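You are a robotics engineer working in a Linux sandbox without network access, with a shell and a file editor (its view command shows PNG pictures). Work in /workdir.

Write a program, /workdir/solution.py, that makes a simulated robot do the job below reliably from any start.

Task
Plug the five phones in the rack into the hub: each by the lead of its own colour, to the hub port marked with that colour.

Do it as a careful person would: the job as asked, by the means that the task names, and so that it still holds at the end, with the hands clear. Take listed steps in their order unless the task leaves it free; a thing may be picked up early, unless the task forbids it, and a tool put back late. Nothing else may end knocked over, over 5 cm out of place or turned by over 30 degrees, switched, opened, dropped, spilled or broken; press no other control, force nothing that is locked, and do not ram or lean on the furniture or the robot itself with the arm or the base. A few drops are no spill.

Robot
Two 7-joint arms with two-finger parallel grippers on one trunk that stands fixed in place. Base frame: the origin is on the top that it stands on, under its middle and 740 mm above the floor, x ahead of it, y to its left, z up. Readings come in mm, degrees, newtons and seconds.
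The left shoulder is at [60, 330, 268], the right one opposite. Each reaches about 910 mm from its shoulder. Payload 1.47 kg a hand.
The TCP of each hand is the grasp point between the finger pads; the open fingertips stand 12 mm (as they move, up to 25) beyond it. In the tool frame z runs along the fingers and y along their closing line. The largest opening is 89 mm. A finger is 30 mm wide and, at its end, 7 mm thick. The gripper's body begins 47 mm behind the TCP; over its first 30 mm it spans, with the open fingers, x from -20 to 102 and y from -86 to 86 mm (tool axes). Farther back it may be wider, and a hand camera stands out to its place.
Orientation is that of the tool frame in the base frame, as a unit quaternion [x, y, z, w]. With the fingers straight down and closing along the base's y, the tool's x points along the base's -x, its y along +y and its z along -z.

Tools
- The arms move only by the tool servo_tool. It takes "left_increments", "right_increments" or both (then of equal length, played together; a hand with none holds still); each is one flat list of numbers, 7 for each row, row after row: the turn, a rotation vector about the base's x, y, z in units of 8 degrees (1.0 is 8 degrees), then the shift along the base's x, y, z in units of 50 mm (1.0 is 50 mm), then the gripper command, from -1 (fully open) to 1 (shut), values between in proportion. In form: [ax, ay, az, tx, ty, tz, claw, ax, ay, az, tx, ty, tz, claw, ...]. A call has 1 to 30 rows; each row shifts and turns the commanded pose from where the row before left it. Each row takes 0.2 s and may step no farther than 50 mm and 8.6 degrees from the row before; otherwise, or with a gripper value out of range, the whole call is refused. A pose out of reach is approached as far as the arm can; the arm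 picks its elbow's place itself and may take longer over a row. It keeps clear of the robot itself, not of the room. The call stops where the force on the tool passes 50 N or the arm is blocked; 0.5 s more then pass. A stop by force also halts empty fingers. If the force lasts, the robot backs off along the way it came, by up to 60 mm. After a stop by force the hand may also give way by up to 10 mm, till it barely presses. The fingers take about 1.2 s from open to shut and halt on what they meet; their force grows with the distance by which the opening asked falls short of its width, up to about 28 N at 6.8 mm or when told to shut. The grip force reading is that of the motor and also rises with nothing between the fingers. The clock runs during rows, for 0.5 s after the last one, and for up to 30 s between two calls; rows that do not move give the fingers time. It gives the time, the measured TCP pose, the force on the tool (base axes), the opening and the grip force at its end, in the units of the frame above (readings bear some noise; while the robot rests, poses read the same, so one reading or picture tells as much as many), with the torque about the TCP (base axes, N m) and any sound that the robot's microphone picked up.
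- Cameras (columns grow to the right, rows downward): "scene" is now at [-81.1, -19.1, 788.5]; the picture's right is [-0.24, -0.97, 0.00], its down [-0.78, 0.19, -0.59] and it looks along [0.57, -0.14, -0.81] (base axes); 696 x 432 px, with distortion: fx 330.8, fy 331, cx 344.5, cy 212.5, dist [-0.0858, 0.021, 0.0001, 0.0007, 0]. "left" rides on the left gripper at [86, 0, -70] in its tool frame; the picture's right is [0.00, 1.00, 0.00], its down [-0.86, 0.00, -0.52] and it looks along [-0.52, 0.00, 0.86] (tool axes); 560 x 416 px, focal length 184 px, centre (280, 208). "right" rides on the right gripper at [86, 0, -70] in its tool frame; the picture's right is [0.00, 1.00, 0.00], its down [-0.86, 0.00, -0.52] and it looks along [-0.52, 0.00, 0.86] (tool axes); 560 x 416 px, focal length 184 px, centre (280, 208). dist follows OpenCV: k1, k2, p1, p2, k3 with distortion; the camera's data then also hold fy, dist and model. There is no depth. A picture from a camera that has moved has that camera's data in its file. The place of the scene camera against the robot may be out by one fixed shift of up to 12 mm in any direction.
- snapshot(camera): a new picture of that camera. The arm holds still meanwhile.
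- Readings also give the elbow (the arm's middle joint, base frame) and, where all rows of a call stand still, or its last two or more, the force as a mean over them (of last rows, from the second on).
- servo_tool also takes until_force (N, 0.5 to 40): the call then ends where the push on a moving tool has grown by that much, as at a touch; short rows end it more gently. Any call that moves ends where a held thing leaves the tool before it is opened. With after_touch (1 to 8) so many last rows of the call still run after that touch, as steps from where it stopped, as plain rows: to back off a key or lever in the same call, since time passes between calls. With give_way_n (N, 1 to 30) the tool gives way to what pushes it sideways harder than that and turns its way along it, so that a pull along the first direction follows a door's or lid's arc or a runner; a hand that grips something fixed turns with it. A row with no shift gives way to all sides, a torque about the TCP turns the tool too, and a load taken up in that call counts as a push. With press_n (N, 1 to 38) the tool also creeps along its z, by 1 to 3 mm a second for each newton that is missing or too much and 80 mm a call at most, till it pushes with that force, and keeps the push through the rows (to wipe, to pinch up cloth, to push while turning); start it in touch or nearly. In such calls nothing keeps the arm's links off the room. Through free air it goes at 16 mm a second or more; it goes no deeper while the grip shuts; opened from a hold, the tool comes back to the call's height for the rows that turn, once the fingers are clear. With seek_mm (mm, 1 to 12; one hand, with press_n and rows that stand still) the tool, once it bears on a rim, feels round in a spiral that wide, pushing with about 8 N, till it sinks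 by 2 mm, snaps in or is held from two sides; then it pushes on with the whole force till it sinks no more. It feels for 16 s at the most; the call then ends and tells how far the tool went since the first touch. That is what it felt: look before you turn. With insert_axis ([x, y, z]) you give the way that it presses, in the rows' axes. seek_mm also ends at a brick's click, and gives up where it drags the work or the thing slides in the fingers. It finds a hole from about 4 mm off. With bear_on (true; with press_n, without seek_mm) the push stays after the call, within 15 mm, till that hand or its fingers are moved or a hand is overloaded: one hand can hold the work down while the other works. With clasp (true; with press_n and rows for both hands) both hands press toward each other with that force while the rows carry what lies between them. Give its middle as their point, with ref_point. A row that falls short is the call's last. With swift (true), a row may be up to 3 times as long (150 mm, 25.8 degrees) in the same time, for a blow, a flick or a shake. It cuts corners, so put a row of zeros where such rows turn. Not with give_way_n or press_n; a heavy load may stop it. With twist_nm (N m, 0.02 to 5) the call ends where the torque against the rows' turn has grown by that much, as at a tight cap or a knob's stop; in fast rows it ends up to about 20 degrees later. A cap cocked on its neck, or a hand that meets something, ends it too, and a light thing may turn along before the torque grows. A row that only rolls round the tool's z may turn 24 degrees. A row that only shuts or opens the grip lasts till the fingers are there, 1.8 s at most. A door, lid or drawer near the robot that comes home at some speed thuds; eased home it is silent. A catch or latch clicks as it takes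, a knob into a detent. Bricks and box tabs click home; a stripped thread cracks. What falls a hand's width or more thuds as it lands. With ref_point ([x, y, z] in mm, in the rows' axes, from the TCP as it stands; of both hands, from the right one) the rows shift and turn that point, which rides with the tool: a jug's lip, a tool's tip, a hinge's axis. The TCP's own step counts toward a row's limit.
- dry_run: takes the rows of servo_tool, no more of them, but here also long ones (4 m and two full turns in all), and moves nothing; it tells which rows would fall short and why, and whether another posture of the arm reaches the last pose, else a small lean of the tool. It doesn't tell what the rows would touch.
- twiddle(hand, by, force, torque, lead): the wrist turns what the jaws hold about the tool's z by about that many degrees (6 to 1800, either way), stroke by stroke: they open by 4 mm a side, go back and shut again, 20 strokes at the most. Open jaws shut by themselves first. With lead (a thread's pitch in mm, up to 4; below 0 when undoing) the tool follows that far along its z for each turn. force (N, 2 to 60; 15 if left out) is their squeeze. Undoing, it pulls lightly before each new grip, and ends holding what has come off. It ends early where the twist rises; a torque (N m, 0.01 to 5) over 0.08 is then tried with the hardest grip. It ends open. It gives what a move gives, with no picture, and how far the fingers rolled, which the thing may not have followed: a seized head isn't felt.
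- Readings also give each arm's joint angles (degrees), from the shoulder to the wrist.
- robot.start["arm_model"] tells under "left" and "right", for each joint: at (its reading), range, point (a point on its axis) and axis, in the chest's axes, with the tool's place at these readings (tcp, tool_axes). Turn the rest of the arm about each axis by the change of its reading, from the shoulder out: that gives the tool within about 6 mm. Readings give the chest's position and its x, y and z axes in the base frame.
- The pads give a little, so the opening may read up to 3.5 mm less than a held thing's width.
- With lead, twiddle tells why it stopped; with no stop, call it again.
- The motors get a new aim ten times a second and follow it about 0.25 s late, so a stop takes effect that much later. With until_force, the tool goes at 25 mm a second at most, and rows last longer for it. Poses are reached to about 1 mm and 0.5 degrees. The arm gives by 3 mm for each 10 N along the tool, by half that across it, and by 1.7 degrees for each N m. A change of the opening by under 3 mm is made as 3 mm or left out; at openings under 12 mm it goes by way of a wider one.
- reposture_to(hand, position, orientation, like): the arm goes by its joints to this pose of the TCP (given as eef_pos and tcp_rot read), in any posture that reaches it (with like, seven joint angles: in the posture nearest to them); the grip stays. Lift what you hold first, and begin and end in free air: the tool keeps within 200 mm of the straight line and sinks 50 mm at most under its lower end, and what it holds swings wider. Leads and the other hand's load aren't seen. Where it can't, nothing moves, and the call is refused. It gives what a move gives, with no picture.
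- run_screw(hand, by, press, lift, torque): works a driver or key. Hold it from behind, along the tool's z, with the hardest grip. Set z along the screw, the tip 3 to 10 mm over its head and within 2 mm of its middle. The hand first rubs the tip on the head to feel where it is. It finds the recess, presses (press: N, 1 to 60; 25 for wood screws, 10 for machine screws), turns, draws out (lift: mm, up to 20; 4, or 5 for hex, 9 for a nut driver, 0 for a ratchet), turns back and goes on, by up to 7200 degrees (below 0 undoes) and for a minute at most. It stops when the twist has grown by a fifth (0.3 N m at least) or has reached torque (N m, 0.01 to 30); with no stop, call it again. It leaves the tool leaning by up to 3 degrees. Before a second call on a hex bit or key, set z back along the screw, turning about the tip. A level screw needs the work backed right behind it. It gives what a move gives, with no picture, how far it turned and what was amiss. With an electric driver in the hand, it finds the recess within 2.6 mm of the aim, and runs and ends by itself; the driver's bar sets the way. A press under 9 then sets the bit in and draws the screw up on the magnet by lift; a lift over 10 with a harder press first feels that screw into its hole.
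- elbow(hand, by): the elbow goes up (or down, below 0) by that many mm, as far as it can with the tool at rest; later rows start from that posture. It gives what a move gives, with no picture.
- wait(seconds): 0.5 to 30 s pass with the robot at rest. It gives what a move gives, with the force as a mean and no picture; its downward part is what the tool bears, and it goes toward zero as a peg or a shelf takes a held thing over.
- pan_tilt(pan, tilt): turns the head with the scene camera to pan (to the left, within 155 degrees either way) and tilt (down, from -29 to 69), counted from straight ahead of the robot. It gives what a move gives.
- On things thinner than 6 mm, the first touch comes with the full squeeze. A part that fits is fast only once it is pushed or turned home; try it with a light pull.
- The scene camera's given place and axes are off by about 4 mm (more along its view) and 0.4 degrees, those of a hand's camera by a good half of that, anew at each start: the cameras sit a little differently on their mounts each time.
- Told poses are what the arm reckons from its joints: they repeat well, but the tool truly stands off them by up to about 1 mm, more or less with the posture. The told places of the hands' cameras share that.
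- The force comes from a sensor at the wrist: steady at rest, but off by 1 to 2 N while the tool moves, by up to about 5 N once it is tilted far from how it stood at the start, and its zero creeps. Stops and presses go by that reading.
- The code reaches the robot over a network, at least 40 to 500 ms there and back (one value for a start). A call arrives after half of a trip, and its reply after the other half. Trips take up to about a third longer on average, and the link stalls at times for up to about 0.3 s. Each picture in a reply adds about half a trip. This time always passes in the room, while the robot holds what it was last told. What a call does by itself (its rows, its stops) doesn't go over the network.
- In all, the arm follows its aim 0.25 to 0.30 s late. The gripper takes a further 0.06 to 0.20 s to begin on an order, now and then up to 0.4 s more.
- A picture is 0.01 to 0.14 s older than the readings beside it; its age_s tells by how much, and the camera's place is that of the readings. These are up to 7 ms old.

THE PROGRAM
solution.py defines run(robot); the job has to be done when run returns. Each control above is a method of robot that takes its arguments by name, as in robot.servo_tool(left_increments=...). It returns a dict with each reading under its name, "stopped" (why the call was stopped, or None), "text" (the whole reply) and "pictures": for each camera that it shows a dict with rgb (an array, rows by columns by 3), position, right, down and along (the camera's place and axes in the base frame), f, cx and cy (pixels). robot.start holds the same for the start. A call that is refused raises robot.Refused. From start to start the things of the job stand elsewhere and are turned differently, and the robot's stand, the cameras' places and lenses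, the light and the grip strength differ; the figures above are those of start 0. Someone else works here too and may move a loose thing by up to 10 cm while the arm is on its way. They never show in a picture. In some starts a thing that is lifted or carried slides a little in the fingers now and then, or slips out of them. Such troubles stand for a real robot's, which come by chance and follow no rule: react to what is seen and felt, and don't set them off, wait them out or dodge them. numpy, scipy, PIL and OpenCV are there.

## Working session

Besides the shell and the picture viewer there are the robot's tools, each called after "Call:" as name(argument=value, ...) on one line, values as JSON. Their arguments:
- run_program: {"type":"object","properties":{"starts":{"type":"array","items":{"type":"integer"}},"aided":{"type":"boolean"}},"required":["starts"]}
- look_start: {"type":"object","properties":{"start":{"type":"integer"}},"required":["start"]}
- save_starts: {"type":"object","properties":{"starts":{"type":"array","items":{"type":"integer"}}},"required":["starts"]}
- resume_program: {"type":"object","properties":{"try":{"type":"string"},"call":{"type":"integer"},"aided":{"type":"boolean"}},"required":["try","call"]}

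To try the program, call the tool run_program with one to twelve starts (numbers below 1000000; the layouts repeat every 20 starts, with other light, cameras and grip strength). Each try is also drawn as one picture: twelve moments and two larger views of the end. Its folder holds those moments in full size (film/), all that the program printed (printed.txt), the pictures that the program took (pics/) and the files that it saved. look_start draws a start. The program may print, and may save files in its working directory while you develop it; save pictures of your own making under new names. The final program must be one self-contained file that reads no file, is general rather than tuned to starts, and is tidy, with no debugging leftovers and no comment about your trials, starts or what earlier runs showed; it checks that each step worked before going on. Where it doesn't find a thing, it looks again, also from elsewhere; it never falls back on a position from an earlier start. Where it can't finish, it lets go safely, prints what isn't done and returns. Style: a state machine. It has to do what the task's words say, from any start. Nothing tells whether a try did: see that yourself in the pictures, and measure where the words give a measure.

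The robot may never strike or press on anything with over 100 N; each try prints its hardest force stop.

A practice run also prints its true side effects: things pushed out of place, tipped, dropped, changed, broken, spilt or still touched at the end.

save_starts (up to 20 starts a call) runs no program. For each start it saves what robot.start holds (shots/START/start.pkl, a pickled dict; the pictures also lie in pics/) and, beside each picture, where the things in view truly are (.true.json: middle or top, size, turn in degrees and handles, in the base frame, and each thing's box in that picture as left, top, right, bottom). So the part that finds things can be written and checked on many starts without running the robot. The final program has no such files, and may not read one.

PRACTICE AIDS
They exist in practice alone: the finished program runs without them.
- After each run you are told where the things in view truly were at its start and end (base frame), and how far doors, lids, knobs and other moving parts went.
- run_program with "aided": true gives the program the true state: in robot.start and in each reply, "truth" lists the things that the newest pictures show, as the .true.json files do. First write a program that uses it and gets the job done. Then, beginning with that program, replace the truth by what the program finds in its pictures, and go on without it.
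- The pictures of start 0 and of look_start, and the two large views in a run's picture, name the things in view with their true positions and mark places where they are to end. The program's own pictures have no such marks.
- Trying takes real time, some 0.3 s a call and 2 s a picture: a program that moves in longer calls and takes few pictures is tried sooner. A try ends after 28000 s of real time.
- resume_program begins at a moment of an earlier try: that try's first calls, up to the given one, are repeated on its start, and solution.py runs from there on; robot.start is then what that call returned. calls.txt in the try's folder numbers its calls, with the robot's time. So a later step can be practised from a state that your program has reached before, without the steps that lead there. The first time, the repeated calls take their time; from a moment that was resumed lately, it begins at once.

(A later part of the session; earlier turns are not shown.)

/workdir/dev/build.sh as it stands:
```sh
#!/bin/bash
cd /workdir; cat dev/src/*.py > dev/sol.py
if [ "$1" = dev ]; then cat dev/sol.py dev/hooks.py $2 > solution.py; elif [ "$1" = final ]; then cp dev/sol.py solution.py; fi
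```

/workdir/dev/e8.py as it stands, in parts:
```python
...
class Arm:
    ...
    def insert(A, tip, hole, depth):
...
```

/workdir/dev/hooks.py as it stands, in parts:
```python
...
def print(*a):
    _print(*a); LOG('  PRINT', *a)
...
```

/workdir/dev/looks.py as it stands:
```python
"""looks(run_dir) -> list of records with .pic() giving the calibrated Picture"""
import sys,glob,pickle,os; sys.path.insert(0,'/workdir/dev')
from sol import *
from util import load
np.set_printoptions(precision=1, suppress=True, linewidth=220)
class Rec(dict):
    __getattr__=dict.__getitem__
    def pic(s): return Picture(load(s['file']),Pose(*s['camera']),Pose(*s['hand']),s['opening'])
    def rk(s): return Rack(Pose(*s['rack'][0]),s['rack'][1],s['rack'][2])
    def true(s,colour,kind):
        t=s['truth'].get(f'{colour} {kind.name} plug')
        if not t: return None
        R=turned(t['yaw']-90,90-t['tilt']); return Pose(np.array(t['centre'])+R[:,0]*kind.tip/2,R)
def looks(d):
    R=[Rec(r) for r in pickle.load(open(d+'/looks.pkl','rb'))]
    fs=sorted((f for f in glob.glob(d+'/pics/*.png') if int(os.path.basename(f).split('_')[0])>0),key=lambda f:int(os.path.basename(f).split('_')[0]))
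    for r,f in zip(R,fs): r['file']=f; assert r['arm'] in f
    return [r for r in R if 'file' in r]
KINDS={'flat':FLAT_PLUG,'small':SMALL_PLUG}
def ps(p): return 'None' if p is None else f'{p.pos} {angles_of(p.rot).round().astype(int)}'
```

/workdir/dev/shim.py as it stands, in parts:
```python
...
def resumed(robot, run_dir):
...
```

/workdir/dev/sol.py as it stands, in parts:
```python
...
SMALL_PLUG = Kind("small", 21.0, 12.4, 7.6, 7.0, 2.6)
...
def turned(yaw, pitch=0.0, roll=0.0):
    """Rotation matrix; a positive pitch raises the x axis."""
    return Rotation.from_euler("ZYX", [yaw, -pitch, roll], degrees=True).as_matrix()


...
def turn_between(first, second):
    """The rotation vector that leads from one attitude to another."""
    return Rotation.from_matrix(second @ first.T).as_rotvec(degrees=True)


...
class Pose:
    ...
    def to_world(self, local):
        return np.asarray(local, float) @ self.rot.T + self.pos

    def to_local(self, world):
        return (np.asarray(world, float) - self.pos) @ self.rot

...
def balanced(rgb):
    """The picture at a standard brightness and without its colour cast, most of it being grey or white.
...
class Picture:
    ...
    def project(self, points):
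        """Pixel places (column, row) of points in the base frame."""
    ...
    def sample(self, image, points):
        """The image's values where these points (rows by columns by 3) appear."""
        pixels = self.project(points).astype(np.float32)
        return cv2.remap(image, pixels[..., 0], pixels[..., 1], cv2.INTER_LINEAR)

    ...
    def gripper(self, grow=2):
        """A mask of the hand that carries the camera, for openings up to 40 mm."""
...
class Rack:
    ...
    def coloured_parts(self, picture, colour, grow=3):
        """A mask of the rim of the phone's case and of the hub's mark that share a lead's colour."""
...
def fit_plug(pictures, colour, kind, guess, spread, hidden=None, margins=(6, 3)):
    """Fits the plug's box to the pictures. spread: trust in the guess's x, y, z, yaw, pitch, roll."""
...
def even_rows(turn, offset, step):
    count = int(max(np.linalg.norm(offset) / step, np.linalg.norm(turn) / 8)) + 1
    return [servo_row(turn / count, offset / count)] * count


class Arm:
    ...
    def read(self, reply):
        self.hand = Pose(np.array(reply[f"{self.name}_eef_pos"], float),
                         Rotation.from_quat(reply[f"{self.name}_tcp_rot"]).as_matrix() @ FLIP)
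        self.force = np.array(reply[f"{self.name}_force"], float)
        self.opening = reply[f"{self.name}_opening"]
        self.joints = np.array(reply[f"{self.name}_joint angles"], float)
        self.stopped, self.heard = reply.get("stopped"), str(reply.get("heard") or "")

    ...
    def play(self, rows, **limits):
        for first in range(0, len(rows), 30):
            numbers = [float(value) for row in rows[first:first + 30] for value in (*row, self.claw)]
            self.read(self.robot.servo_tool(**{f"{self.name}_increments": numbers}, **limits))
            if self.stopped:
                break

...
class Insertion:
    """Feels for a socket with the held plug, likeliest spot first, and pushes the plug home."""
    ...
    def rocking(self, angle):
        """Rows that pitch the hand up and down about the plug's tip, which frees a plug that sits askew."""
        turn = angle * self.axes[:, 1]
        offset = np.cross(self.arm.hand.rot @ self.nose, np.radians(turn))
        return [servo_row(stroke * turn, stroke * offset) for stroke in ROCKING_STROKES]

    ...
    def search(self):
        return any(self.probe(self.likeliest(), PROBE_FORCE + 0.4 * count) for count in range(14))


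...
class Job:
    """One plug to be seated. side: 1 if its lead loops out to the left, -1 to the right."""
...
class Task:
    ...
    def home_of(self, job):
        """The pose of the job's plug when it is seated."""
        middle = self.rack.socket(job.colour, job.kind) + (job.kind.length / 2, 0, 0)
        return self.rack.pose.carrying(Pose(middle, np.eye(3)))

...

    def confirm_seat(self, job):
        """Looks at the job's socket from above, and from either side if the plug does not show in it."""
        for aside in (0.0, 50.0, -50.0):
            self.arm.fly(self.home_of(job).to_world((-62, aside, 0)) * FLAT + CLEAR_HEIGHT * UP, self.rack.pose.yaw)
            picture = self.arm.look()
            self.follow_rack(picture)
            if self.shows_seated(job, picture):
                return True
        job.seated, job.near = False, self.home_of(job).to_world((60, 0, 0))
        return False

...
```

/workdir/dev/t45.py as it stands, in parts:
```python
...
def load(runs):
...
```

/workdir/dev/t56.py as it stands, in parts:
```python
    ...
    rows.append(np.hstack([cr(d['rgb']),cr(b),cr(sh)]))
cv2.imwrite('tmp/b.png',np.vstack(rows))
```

```bash
cd /workdir; bash dev/build.sh final; cp solution.py dev/final_b.py; grep -n "green" runs/058_start1135/log.txt | cut -c1-260; sed -n '/GRIP green small/,/FIND/p' runs/058_start1135/log.txt | cut -c1-330; grep -c . runs/058_start1135/log.txt; grep -h "HEARD\|STOP\|PRINT Set\|MOVED" runs/058_start*/log.txt | head; cat dev/t48.py
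```

```text
4:[23 47s]    leads 10 ['green', 'blue', 'purple', 'yellow', 'red']
5:[23 47s] FIND green flat r [ 547.5 -358.6  360.6] [-5  2  2 92  0 85 -3]
7:[27 51s] INSPECT green flat r [ 531.5 -359.7  309.4] [ -5  -1   2 105   0  76  -4]
9:[36 63s] GRIP green flat r [ 379.6 -427.6   54.6] [-13  -5  -4 156  -1  29 -15]
11:[42 72s] CARRY green flat r [ 380.3 -426.9   50. ] [-13  -4  -4 156  -1  28 -15]
13:[47 88s] AIM green flat r [445.4 142.1 163.7] [ 16  39  48  85 -30  69  68]
14:[49 90s] PUSH green flat r [440.  141.1 109.3] [ 17  42  45  90 -32  62  68]
16:[66 110s] RELEASE green flat r [410.7 140.8 108.7] [ 16  40  47  95 -32  60  71]
17:[71 115s]    seated? green flat True [ 0.4 -0.6  0. ] 0.10 true None
18:[71 115s] FIND green small r [339.8 138.9 169.8] [ 12  28  55 103 -25  62  75]
20:[75 118s] INSPECT green small r [536.6  37.1 210.1] [  4  35  47  83 -26  74  53]
22:[84 131s] GRIP green small r [573.3 -13.3  48.8] [-10  55  56  91 -51  62 -50]
24:[90 139s] CARRY green small r [572.3 -10.6  46.4] [ -9  55  56  91 -50  62 -51]
25:[92 148s] AIM green small r [515.2  39.4  69.3] [  6  41  41  97 -32  54  58]
27:[94 148s] PUSH green small r [520.2  39.5  70.1] [  5  41  41  96 -32  54  57]
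29:[108 166s] RELEASE green small r [495.2  38.3  70.9] [  4  38  43 102 -32  53  60]
30:[113 171s]    seated? green small True [ 1.4 -0.3  0. ] 0.05 true None
139:[478 692s]    seated? green small True [0.4 1.9 0. ] 0.15 true None
143:[480 694s]    seated? green flat True [-0.5 -0.6  0. ] 0.05 true None
[84 131s] GRIP green small r [573.3 -13.3  48.8] [-10  55  56  91 -51  62 -50]
[90 139s]    held [ -9.    0.  -21.4] [0 0 0] 12.5 True 0.9
[90 139s] CARRY green small r [572.3 -10.6  46.4] [ -9  55  56  91 -50  62 -51]
[92 148s] AIM green small r [515.2  39.4  69.3] [  6  41  41  97 -32  54  58]
[94 148s]    socket (np.float64(0.0), 0.7)
[94 148s] PUSH green small r [520.2  39.5  70.1] [  5  41  41  96 -32  54  57]
[108 166s]    probe [-0.5 -0.7] True touch [-0.6  0.1 -0.3] end [-5.4 -0.6 -0. ] rest [ 2.9  0.5 -1.3] F 0.2:2 -0.6:4 -0.9:5 -1.1:8 -2.4:7 -2.9:11 -3.5:12 -5.3:12 -5.4:15
[108 166s] RELEASE green small r [495.2  38.3  70.9] [  4  38  43 102 -32  53  60]
[113 171s]    seated? green small True [ 1.4 -0.3  0. ] 0.05 true None
[113 171s] FIND blue flat r [422.2  36.7 169.6] [ -4  19  54 112 -19  58  57]
147
import sys,glob,cv2,numpy as np
rows=[]
for d in sys.argv[2:]:
    fs=sorted(glob.glob(d+'/pics/*.png'))[-3:]
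    ims=[cv2.imread(f)[20:215,110:450] for f in fs[::-1]]
    r=cv2.resize(np.hstack(ims),None,fx=1.5,fy=1.5,interpolation=cv2.INTER_CUBIC)
    cv2.putText(r,d[-8:],(3,14),0,0.55,(0,255,255),1); rows.append(r)
cv2.imwrite(sys.argv[1],np.vstack(rows))
```

```bash
cd /workdir; cat > dev/t58.py <<'E'
import sys; sys.path.insert(0,'dev')
from looks import *
from util import rect
d,c,k=sys.argv[1],sys.argv[2],KINDS[sys.argv[3]]
L=looks(d); t=Task.__new__(Task); ims=[]
for r in L:
    if not r['rack'] or r['where'][0] not in('confirm_seat','review','aim'): continue
    t.rack=r.rk(); j=Job(c,k,1,None); home=t.home_of(j); p=r.pic(); u=p.project(home.pos)
    if not(30<u[0]<530 and 30<u[1]<300) or np.linalg.norm(p.camera.pos-home.pos)>260: continue
    f=fit_plug([p],c,k,home,(5,3,0,15,0,0),[p.gripper()|t.rack.coloured_parts(p,c,0)])
    print(r['n'],r['where'][0],r['job'],home.to_local(f.pose.pos),round(f.pose.yaw-home.yaw,1),round(f.misfit,2))
    a,b=np.mgrid[70:-25:-0.3,45:-45:-0.3]; P=home.to_world(np.dstack([a,b,0*a+3]))
    im=np.clip(p.sample(balanced(p.data['rgb']),P)[...,::-1]*1.2,0,255).astype(np.uint8).copy(); cv2.putText(im,f"{r['n']} {r['where'][0][:4]} {r['job'][0]} {r['job'][1]}",(3,12),0,0.45,(0,0,255),1); ims.append(im)
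while len(ims)%6: ims.append(ims[0]*0)
cv2.imwrite('tmp/b.png',np.vstack([np.hstack(ims[i:i+6]) for i in range(0,len(ims),6)]))
E
python dev/t58.py runs/058_start1135 green small
```

```text
48 aim ('green', 'flat') [0. 0. 0.] 0.0 1.0
94 aim ('green', 'small') [4.9 3.3 0. ] -10.3 0.19
113 confirm_seat ('green', 'small') [ 1.4 -0.3  0. ] 0.7 0.05
137 aim ('blue', 'flat') [ 0.6 -0.4  0. ] 0.5 0.05
184 aim ('blue', 'small') [1.4 0.5 0. ] 2.1 0.14
200 confirm_seat ('blue', 'small') [1.5 0.3 0. ] 5.2 0.1
227 aim ('purple', 'flat') [0.2 0.1 0. ] 6.1 0.1
276 aim ('purple', 'small') [2.5 2.1 0. ] 5.2 0.11
293 confirm_seat ('purple', 'small') [0.9 1.7 0. ] 8.5 0.1
318 aim ('yellow', 'flat') [0.6 2.  0. ] 3.9 0.08
363 aim ('yellow', 'small') [0.4 1.9 0. ] 2.4 0.09
381 confirm_seat ('yellow', 'small') [0.7 2.  0. ] 5.6 0.05
406 aim ('red', 'flat') [0.5 2.1 0. ] 6.0 0.06
453 aim ('red', 'small') [0.6 3.3 0. ] -1.7 0.16
475 review None [-0.2  1.6  0. ] 5.8 0.11Traceback (most recent call last):
  File "/workdir/dev/t58.py", line 13, in <module>
    im=np.clip(p.sample(balanced(p.data['rgb']),P)[...,::-1]*1.2,0,255).astype(np.uint8).copy(); cv2.putText(im,f"{r['n']} {r['where'][0][:4]} {r['job'][0]} {r['job'][1]}",(3,12),0,0.45,(0,0,255),1); ims.append(im)
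                                                                                                                                                ~~~~~~~~^^^
TypeError: 'NoneType' object is not subscriptable
```

View /workdir/tmp/b.png

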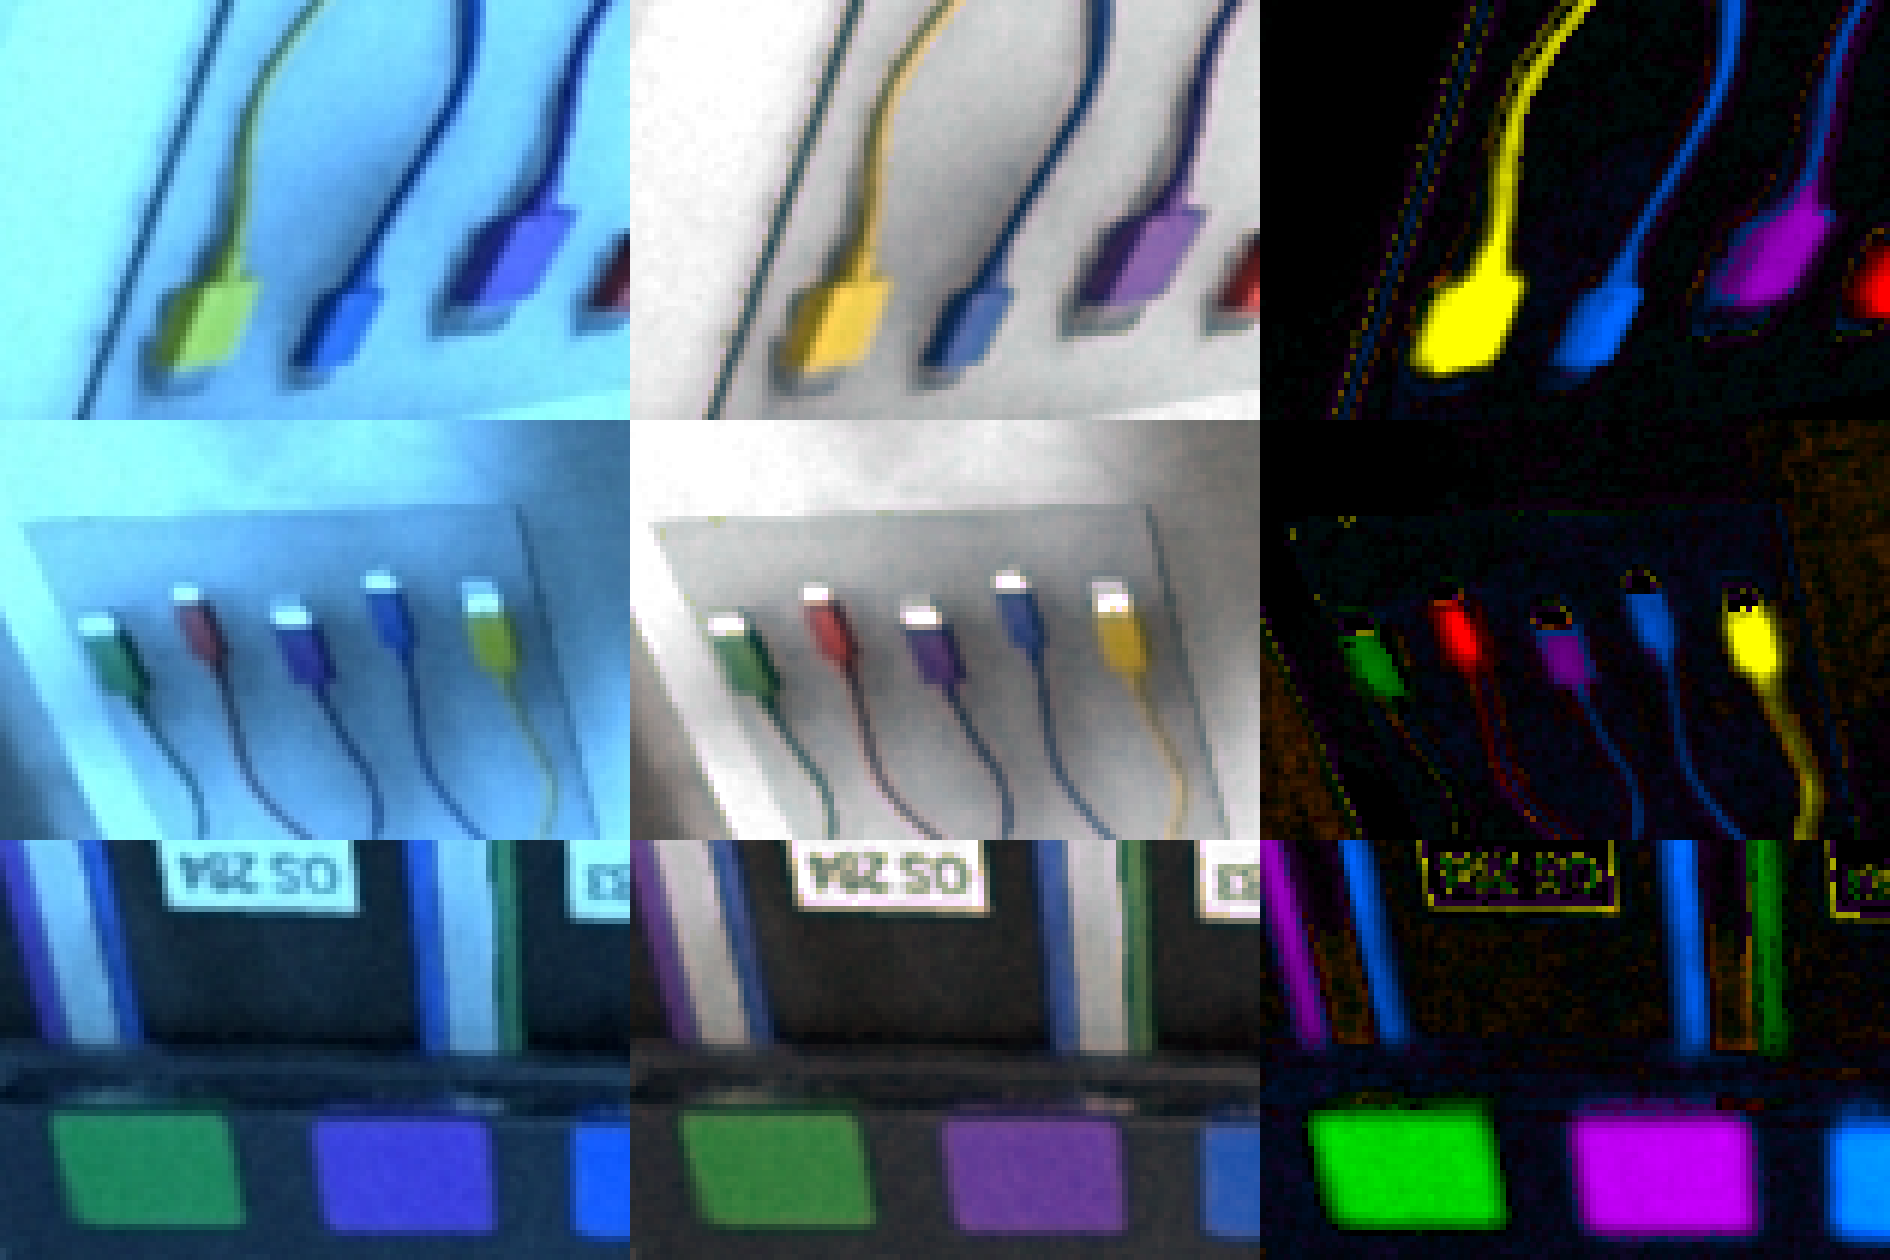

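```bash
cd /workdir; sed -i "s/{r\['job'\]\[0\]} {r\['job'\]\[1\]}/{' '.join(r['job'] or ())}/" dev/t58.py; python dev/t58.py runs/058_start1135 green small | tail -3; sed -n '/FIND blue flat/,/FIND purple flat/p' runs/058_start1135/log.txt | cut -c1-250
```

```text
475 review None [-0.2  1.6  0. ] 5.8 0.11
478 review None [0.6 1.6 0. ] 7.6 0.06
480 review None [0.3 2.  0. ] 8.5 0.1
[113 171s] FIND blue flat r [422.2  36.7 169.6] [ -4  19  54 112 -19  58  57]
[117 176s]    plug flat [ 639.1 -316.9   11.7] [179   0   3] 0.05 true None other [ 359.3 -313.3    6.9] [-2  9 -1]
[117 176s] INSPECT blue flat r [ 521.8 -245.2  309.8] [-28  -3  37 106   2  76   9]
[125 192s]    plug flat [ 639.8 -316.9    9.6] [179   1   2] 0.06 true None other [ 359.3 -313.3    6.9] [-2  9 -1]
[125 192s] GRIP blue flat r [ 634.1 -315.9   54.3] [ -37   44   47  100  -38   54 -154]
[131 200s]    held [ -7.7  -0.  -21.8] [0 1 0] 16.0 True 0.9
[131 200s] CARRY blue flat r [ 632.1 -317.4   50.7] [ -38   43   46  101  -38   53 -154]
[131 200s]    landing [196.5 177.3   0. ] 53.26862036197586
[136 217s] AIM blue flat r [447.4  37.5 163.9] [  5  21  43 107 -17  59  54]
[138 219s] PUSH blue flat r [442.4  37.7 109. ] [  5  26  42 111 -21  52  57]
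[155 239s]    probe [-0.4  0. ] True touch [-2.8 -0.2 -0.4] end [-10.   -0.1  -0.5] rest [ 0.6 -0.  -0.4] F -0.0:0 -1.4:2 -2.8:3 -3.2:6 -3.4:7 -5.6:8 -6.5:8 -8.1:8 -9.8:8 -9.8:11 -10.0:13 -10.0:16
[155 239s] RELEASE blue flat r [413.   36.8 108.9] [  6  22  42 116 -18  50  57]
[160 244s]    seated? blue flat True [ 0.1 -0.5  0. ] 0.08 true None
[160 244s] FIND blue small r [342.8  35.3 169.9] [  2   4  51 124  -4  54  54]
[165 250s]    plug small [572.8 208.4   1.5] [-113    0   -6] 0.05 true None other None
[165 250s] INSPECT blue small l [530.8 147.6 210.5] [ 55   9 -36 111   6  62  17]
[173 263s]    plug small [573.8 208.3   4.1] [-112    3   -1] 0.05 true None other None
[173 263s] GRIP blue small l [570.9 202.5  50.4] [  34   27  -21  115   14   41 -108]
[180 272s]    held [ -9.5   0.  -21.1] [0 1 0] 12.5 True 0.9
[180 272s] CARRY blue small l [570.1 201.5  45.5] [  33   27  -20  115   14   40 -108]
[182 281s] AIM blue small l [512.8 125.8  69.7] [ 60  24 -38 120  21  45  10]
[184 282s]    socket (np.float64(0.0), 1.1)
[184 282s] PUSH blue small l [519.6 127.3  69.9] [ 59  25 -37 118  22  45   9]
[195 297s]    probe [ 0.  -0.4] True touch [ 1.  -0.1 -0.4] end [-6.2 -0.1 -0.1] rest [ 0.8 -0.1 -0.5] F 1.0:3 0.6:4 0.1:5 -0.7:10 -1.5:10 -2.1:12 -2.6:14 -5.8:12 -6.2:15
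[195 297s] RELEASE blue small l [493.5 126.6  69.6] [ 63  21 -38 124  20  42  12]
[200 302s]    seated? blue small True [ 0.8 -0.9  0. ] 0.07 true None
[200 302s] FIND purple flat l [420.7 124.2 170.4] [ 69  -8 -38 134  -6  53  36]
```

View /workdir/tmp/b.png

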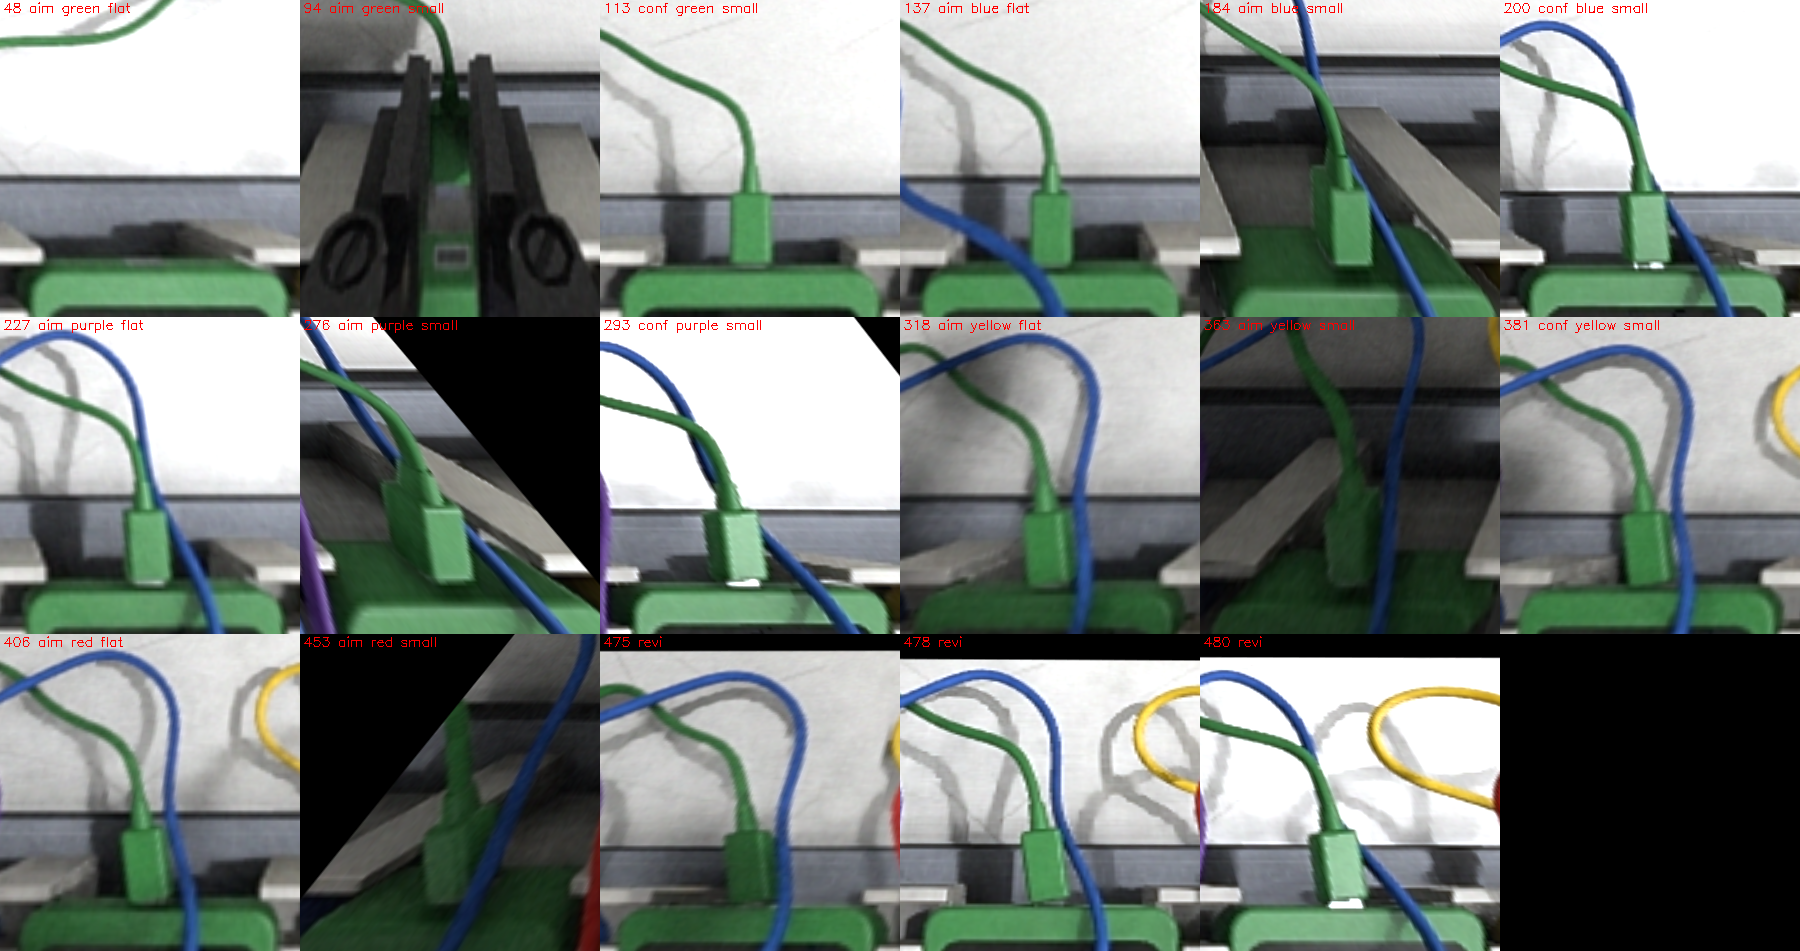

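```bash
cd /workdir; ls runs/058_start1135; cat > dev/t59.py <<'E'
import glob,re,numpy as np
np.set_printoptions(precision=2,suppress=True,linewidth=200)
rows=[]
for f in sorted(glob.glob('runs/0[3-9]*/log.txt')):
    if int(f[5:8])<33: continue
    L=open(f).read().split('\n'); job=None; last={}
    for l in L:
        m=re.search(r'\] PUSH (\w+) (\w+)',l)
        if m: job=m.groups()
        m=re.search(r'probe .* True touch \[(.*?)\] end \[(.*?)\] rest \[(.*?)\] F (.*)',l)
        if m: last[job]=dict(f=f[5:-8],job=job,touch=float(m[1].split()[0]),end=float(m[2].split()[0]),rest=float(m[3].split()[0]),F=m[4],seen=[])
        m=re.search(r'seated\? (\w+) (\w+) (\w+) \[(.*?)\]',l)
        if m and (m[1],m[2]) in last: last[m[1],m[2]]['seen'].append([float(x) for x in m[4].split()[:2]])
    rows+=[r for r in last.values() if len(r['seen'])>1]
for k in('small','flat'):
    R=[r for r in rows if r['job'][1]==k]
    A=np.array([[r['end'],r['end']-r['touch'],r['rest'],r['seen'][0][0],r['seen'][-1][0],r['seen'][-1][1]-r['seen'][0][1]] for r in R]); print(k,len(R))
    for i,n in enumerate('end travel rest out0 out1 drift'.split()): print('  ',n,np.percentile(A[:,i],[0,2,10,50,90,98,100]))
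    for i in np.argsort(-np.abs(A[:,5]))[:6]: print('     drift',R[i]['f'],R[i]['job'][0],A[i],R[i]['F'][-70:])
    for i in np.argsort(-A[:,0])[:6]: print('     end',R[i]['f'],R[i]['job'][0],A[i],R[i]['F'][-70:])
E
python dev/t59.py
```

```text
calls.txt
film
film.png
log.txt
looks.pkl
pics
presses.pkl
printed.txt
solution.py
small 240
   end [-10.9   -9.42  -8.6   -7.3   -6.2   -5.36  -4.7 ]
   travel [-7.7  -7.42 -6.9  -6.2  -5.5  -5.   -4.7 ]
   rest [-2.   -1.37  0.4   1.3   3.2   4.12  4.5 ]
   out0 [-2.1  -1.82 -1.    0.    1.    1.47  2.6 ]
   out1 [-2.5  -2.22 -1.7  -0.7   0.5   1.22  1.9 ]
   drift [-1.3  -1.02 -0.7   0.05  1.01  2.12  3.1 ]
     drift 036_start137 green [-6.2 -5.2  1.   0.8 -0.3  3.1] 0.4:1 -1.0:3 -1.5:5 -1.5:8 -2.8:9 -3.3:9 -4.0:12 -6.1:10 -6.2:13
     drift 058_start2039 green [-7.  -5.9  1.4  0.9 -1.7  2.8] 1:4 -1.3:8 -2.8:8 -3.6:9 -6.1:6 -6.5:8 -6.9:12 -7.0:14 -6.9:14 -7.0:17
     drift 037_start63 green [-6.4 -5.7  1.1  0.9  0.9  2.6] 1:1 -0.7:3 -1.1:5 -1.2:7 -2.6:9 -3.6:10 -4.8:9 -5.9:11 -6.1:14 -6.4:17
     drift 033_start131 green [-6.4 -5.9  0.8  0.6 -0.7  2.4] 0.5:2 -0.5:4 -0.7:6 -0.8:9 -1.7:11 -1.7:13 -2.7:15 -3.1:16 -6.4:14
     drift 058_start1135 green [-5.4 -4.8  2.9  1.4  0.4  2.2] 0.2:2 -0.6:4 -0.9:5 -1.1:8 -2.4:7 -2.9:11 -3.5:12 -5.3:12 -5.4:15
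     drift 036_start138 green [-7.  -6.1  1.   0.7 -1.1  2.1] 0.4:2 -0.9:3 -1.5:5 -1.9:8 -2.8:9 -3.3:11 -3.8:13 -4.2:14 -7.0:14
     end 037_start62 purple [-4.7 -6.5  0.1  2.6  0.6 -1. ] 1.8:3 1.0:7 -0.1:8 -0.6:9 -1.5:11 -3.3:9 -4.5:11 -4.7:15
     end 033_start114 purple [-5.1 -5.   1.   1.9  1.3  0.8] 0.8:2 -0.1:4 -0.8:7 -1.2:7 -3.4:8 -5.0:8 -5.1:12 -5.1:15
     end 033_start130 green [-5.1 -5.1 -2.   0.7 -0.3  0.2] 1 -0.0:4 -0.6:6 -1.0:7 -1.4:10 -2.0:10 -2.6:12 -2.6:15 -2.7:17 -5.1:14
     end 033_start128 green [-5.2 -5.8 -0.1  0.6 -0.2  1.7] 0.6:3 -0.1:4 -0.5:7 -0.6:9 -1.2:10 -1.7:12 -1.7:14 -4.4:12 -5.2:13
     end 037_start62 blue [-5.2 -6.2  0.6  2.   0.5 -0.7] 1.2:2 1.0:5 1.1:8 -0.5:9 -1.0:11 -1.7:13 -2.5:15 -5.2:13 -5.2:16
     end 058_start1135 green [-5.4 -4.8  2.9  1.4  0.4  2.2] 0.2:2 -0.6:4 -0.9:5 -1.1:8 -2.4:7 -2.9:11 -3.5:12 -5.3:12 -5.4:15
flat 240
   end [-13.5 -11.7 -11.1 -10.2  -9.1  -8.4  -7.8]
   travel [-9.8  -8.87 -8.5  -7.6  -6.7  -6.2  -5.8 ]
   rest [-2.3  -1.5   0.39  1.2   2.9   3.82  5.7 ]
   out0 [-1.2  -0.9  -0.7  -0.1   0.51  1.4   2.  ]
   out1 [-2.7  -1.92 -1.6  -0.8   0.    0.92  1.2 ]
   drift [-2.1 -1.6 -0.9  0.   0.9  1.6  2.2]
     drift 037_start73 yellow [-7.8 -7.   1.   1.8  1.2  2.2] :1 -0.8:4 -1.5:5 -2.3:7 -3.7:9 -4.0:10 -5.0:12 -5.5:13 -7.6:12 -7.8:16
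     drift 033_start114 blue [-10.1  -8.5   0.9   0.3  -0.7  -2.1]  -1.6:4 -1.7:6 -3.4:8 -3.8:10 -4.6:11 -5.4:14 -5.5:15 -8.0:13 -10.1:14
     drift 036_start137 green [-8.7 -7.2  0.7  1.4  0.1  2. ] 5 -2.6:6 -3.0:8 -3.8:9 -4.5:10 -4.9:13 -5.6:14 -6.4:15 -8.6:13 -8.7:15
     drift 033_start130 blue [-10.4  -7.2   1.7   0.7   0.1  -1.9] -3.5:7 -3.6:7 -4.4:9 -5.2:12 -5.9:12 -6.2:14 -7.8:14 -10.1:13 -10.4:16
     drift 036_start154 purple [-10.5  -7.4   2.5   0.   -0.2  -1.8] 3:0 -1.8:1 -3.1:3 -3.5:6 -3.8:7 -6.0:8 -8.5:6 -9.9:6 -10.4:10 -10.5:14
     drift 036_start142 green [-8.8 -7.2  2.4  2.  -1.4  1.8] :4 -2.4:5 -2.7:7 -4.0:7 -4.4:9 -5.3:11 -5.7:12 -6.5:12 -8.9:11 -8.8:13
     end 037_start73 yellow [-7.8 -7.   1.   1.8  1.2  2.2] :1 -0.8:4 -1.5:5 -2.3:7 -3.7:9 -4.0:10 -5.0:12 -5.5:13 -7.6:12 -7.8:16
     end 037_start70 green [-8.2 -8.1  1.   0.2 -0.3 -0.7] 3 -1.0:6 -1.3:7 -2.7:8 -3.5:10 -4.2:11 -4.7:12 -5.3:12 -6.5:13 -8.2:15
     end 033_start126 blue [-8.3 -7.4  1.5  0.5 -1.  -0.9] 2 -0.9:4 -2.0:6 -2.3:8 -2.4:10 -3.6:11 -4.5:12 -4.9:13 -5.0:17 -8.3:14
     end 033_start130 green [-8.3 -8.3  3.   1.1  1.1 -0.6] 4 -0.9:6 -1.2:7 -2.3:8 -2.8:11 -2.9:12 -4.0:13 -4.1:15 -5.3:15 -8.3:14
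     end 033_start131 yellow [-8.4 -6.8 -2.3 -0.3 -0.6  0.2] 3 -2.1:4 -3.1:7 -3.1:9 -4.1:10 -4.3:12 -5.3:14 -5.5:19 -5.6:21 -8.4:16
     end 033_start117 green [-8.4 -7.4  0.9  2.  -0.1  1.1] 2.7:12 -3.7:12 -3.8:14 -4.0:16 -4.1:17 -5.0:19 -5.0:22 -5.2:24 -8.4:22
```

```bash
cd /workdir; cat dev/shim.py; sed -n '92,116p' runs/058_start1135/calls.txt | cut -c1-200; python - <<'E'
import pickle,numpy as np
np.set_printoptions(precision=2,suppress=True,linewidth=200)
T=pickle.load(open('/workdir/runs/058_start1135/presses.pkl','rb'))
for t in T:
    if t['job'][1]=='small' and t['job'][0] in('green','blue'): print(t['n'],t['job'],t['nose']); print(t['tr'])
E
```

```text
# ---- dev shim for resumed experiments
import pickle as _pk, sys as _sys
def resumed(robot, run_dir):
    R=_pk.load(open('/workdir/runs/'+run_dir+'/looks.pkl','rb'))
    st=dict(robot.wait(seconds=0.5)); pics={}
    class Rob:
        Refused=robot.Refused
        def __getattr__(s,k): return getattr(robot,k)
    rob=Rob(); rob.start=st
    st['pictures']={n:dict(position=[0,0,0],right=[1,0,0],down=[0,1,0],along=[0,0,1]) for n in('left','right')}
    t=Task(rob)
    for arm in (t.left,t.right):
        r=[r for r in R if r['arm']==arm.name][-1]; arm.lens=Pose(*r['hand']).relative(Pose(*r['camera']))
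    r=R[-1]; t.rack=Rack(Pose(*r['rack'][0]),r['rack'][1],r['rack'][2])
    return t
def goto(arm,pos,rot,step=12,turn=6,**k):
    rv=Rotation.from_matrix(rot@arm.hand.rot.T).as_rotvec(degrees=True); d=np.asarray(pos)-arm.pos
    n=int(max(np.linalg.norm(d)/step,np.linalg.norm(rv)/turn))+1
    arm.play([[*rv/n/8,*d/n/50]]*n,**k)
def measure(arm,colour,kind,pose):
    pics=[];yaw=arm.yaw+wrap(pose.yaw-arm.yaw)
    for x,y,z in((-45,50,85),(-45,-50,85),(6,0,45)):
        g=pose.pos+turned(yaw)@(x,y,z); arm.go((g*FLAT+max(g[2],arm.pos[2])*UP,yaw),(g,yaw),step=25); pics.append(arm.look())
    h=[p.gripper() for p in pics]
    pl=spot_plugs(pics[:2],colour,[kind],h[:2],pose.pos*FLAT); pl.sort(key=lambda f:np.linalg.norm(f[0].pose.pos-pose.pos)); p0=pl[0][0].pose
    fits=[fit_plug(pics,colour,kind,Pose(p0.pos*FLAT+6*UP,turned(p0.yaw,0,r)),(10,10,10,30,30,30),h) for r in(-90,0)]
    print('measure',[(f.pose.pos.round(1).tolist(),angles_of(f.pose.rot).round().tolist(),round(f.misfit,3)) for f in fits])
    return min(fits,key=lambda f:f.misfit).pose
92 147.7 s servo_tool
93 148.5 s servo_tool
94 148.6 s snapshot
95 150.1 s servo_tool
96 150.9 s servo_tool
97 151.7 s servo_tool
98 152.5 s servo_tool
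99 153.5 s servo_tool
100 154.3 s servo_tool
101 155.1 s servo_tool
102 155.9 s servo_tool
103 157.9 s servo_tool
104 159.9 s servo_tool
105 161.9 s servo_tool
106 163.9 s servo_tool
107 164.7 s servo_tool
108 165.9 s servo_tool
109 167.2 s servo_tool
110 168.3 s servo_tool
111 169.6 s servo_tool
112 170.6 s servo_tool
113 170.6 s snapshot
114 174.1 s servo_tool
115 174.2 s snapshot
116 176.1 s servo_tool
108 ('green', 'small') [-26.6   -0.   -21.41]
[[ 0.16  0.43 -0.11  2.    0.16 -1.2  -0.05 -0.04  0.   -0.35 -0.41 -0.01 12.5 ]
 [-0.55  0.14 -0.31  3.62  0.92 -1.3  -0.   -0.12 -0.02  0.   -0.07 -0.12 12.5 ]
 [-0.85  0.15 -0.21  5.1   0.09 -1.2  -0.01 -0.13  0.   -0.11 -0.19 -0.12 12.5 ]
 [-1.06 -0.34 -0.11  8.32  1.02 -1.2   0.03 -0.19 -0.03 -0.   -0.53 -0.24 12.5 ]
 [-2.36 -0.22 -0.31  6.99 -0.45  0.4  -0.03 -0.15  0.01  0.23 -0.08 -0.12 12.5 ]
 [-2.87 -0.6  -0.01 10.65  1.96 -1.7   0.03 -0.29 -0.05  0.35  0.15 -0.12 12.5 ]
 [-3.46 -0.09 -0.31 11.94  1.84 -1.2   0.03 -0.29 -0.04 -0.12 -0.42  0.22 12.5 ]
 [-5.26 -0.35 -0.31 11.69 -0.36 -1.1  -0.01 -0.31  0.01 -0.34 -0.07 -0.01 12.5 ]
 [-5.37 -0.65 -0.01 15.12  0.87 -1.8   0.01 -0.39 -0.03  0.23 -0.31 -0.12 12.5 ]]
195 ('blue', 'small') [-27.54  -0.   -20.87]
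[[ 1.05 -0.09 -0.37  2.69 -0.56 -1.   -0.01 -0.05  0.01  0.13 -0.22 -0.12 12.5 ]
 [ 0.64 -0.38  0.03  4.   -0.09 -1.4   0.01 -0.09  0.    0.13 -0.34 -0.01 12.5 ]
 [ 0.15 -0.07 -0.17  5.5  -0.22 -1.    0.02 -0.13  0.01 -0.44 -0.22  0.23 12.5 ]
 [-0.75  0.05  0.63  9.8  -0.12 -1.5  -0.03 -0.21  0.01 -0.44 -0.45  0.34 12.5 ]
 [-1.46 -0.43  0.13 10.1  -0.32 -1.5  -0.03 -0.26  0.01  0.36 -0.11 -0.13 12.5 ]
 [-2.15  0.08  0.73 12.38 -1.07 -1.6  -0.03 -0.31  0.04 -0.1  -0.34 -0.01 12.5 ]
 [-2.65  0.19  0.73 13.89 -0.61 -1.8  -0.03 -0.35  0.02 -0.1  -0.22  0.11 12.5 ]
 [-5.75 -0.04 -0.37 11.92  0.84 -0.7   0.   -0.28 -0.01  0.02  0.12  0.22 12.5 ]
 [-6.15 -0.13 -0.07 15.28 -1.24 -1.7  -0.03 -0.34  0.04  0.01 -0.34 -0.01 12.5 ]]
```

```bash
cd /workdir; cat > dev/x6.py <<'E'
np.set_printoptions(precision=2,suppress=True,linewidth=200)
def run(robot):
    t=resumed(robot,'058_start1135'); arm=t.right; arm.claw=1.0; ax=t.rack.pose.rot
    def truth(tag):
        r=robot.snapshot(camera='right'); r2=robot.snapshot(camera='scene')
        print(tag,[(x['name'],x['centre'],x['yaw'],x['tilt']) for x in r.get('truth',[])+r2.get('truth',[]) if x['name'] in('green small plug','cased phone','flashing hub')])
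    p0,f0=arm.pos,arm.force; print(p0,f0,arm.opening); truth('start')
    def show(tag): print(tag,(arm.pos-p0)@ax,(arm.force-f0)@ax,arm.heard,arm.stopped)
    ins=Insertion(arm,SMALL_PLUG,np.array([-26.6,0,-21.4]),ax,p0,(t.rack.pose.yaw,0.,0.),(1,1)); aim=arm.pos
    for k in range(10):
        turn=0.7*turn_between(arm.hand.rot,turned(t.rack.pose.yaw)); f=(arm.force-f0)@ax
        arm.play(even_rows(turn,ax@np.array([-1.8,.3*f[1],.3*f[2]]),2.1)+(ins.rocking(3.0) if f[0]>9 else [])); show('push')
        if ((arm.force-f0)@ax)[0]>19: break
    for k in range(22):
        turn=0.7*turn_between(arm.hand.rot,turned(t.rack.pose.yaw)); f=(arm.force-f0)@ax
        arm.play(even_rows(turn,ax@np.array([1.5,.3*f[1],.3*f[2]]),2.1)); show('pull')
        if abs(((arm.force-f0)@ax)[0]+2)<2: truth('  unloaded')
        if 'pop' in arm.heard or ((arm.pos-p0)@ax)[0]>7: break
    truth('end')
E
cat dev/sol.py dev/shim.py dev/x6.py > solution.py
```

```text
(no output)
```

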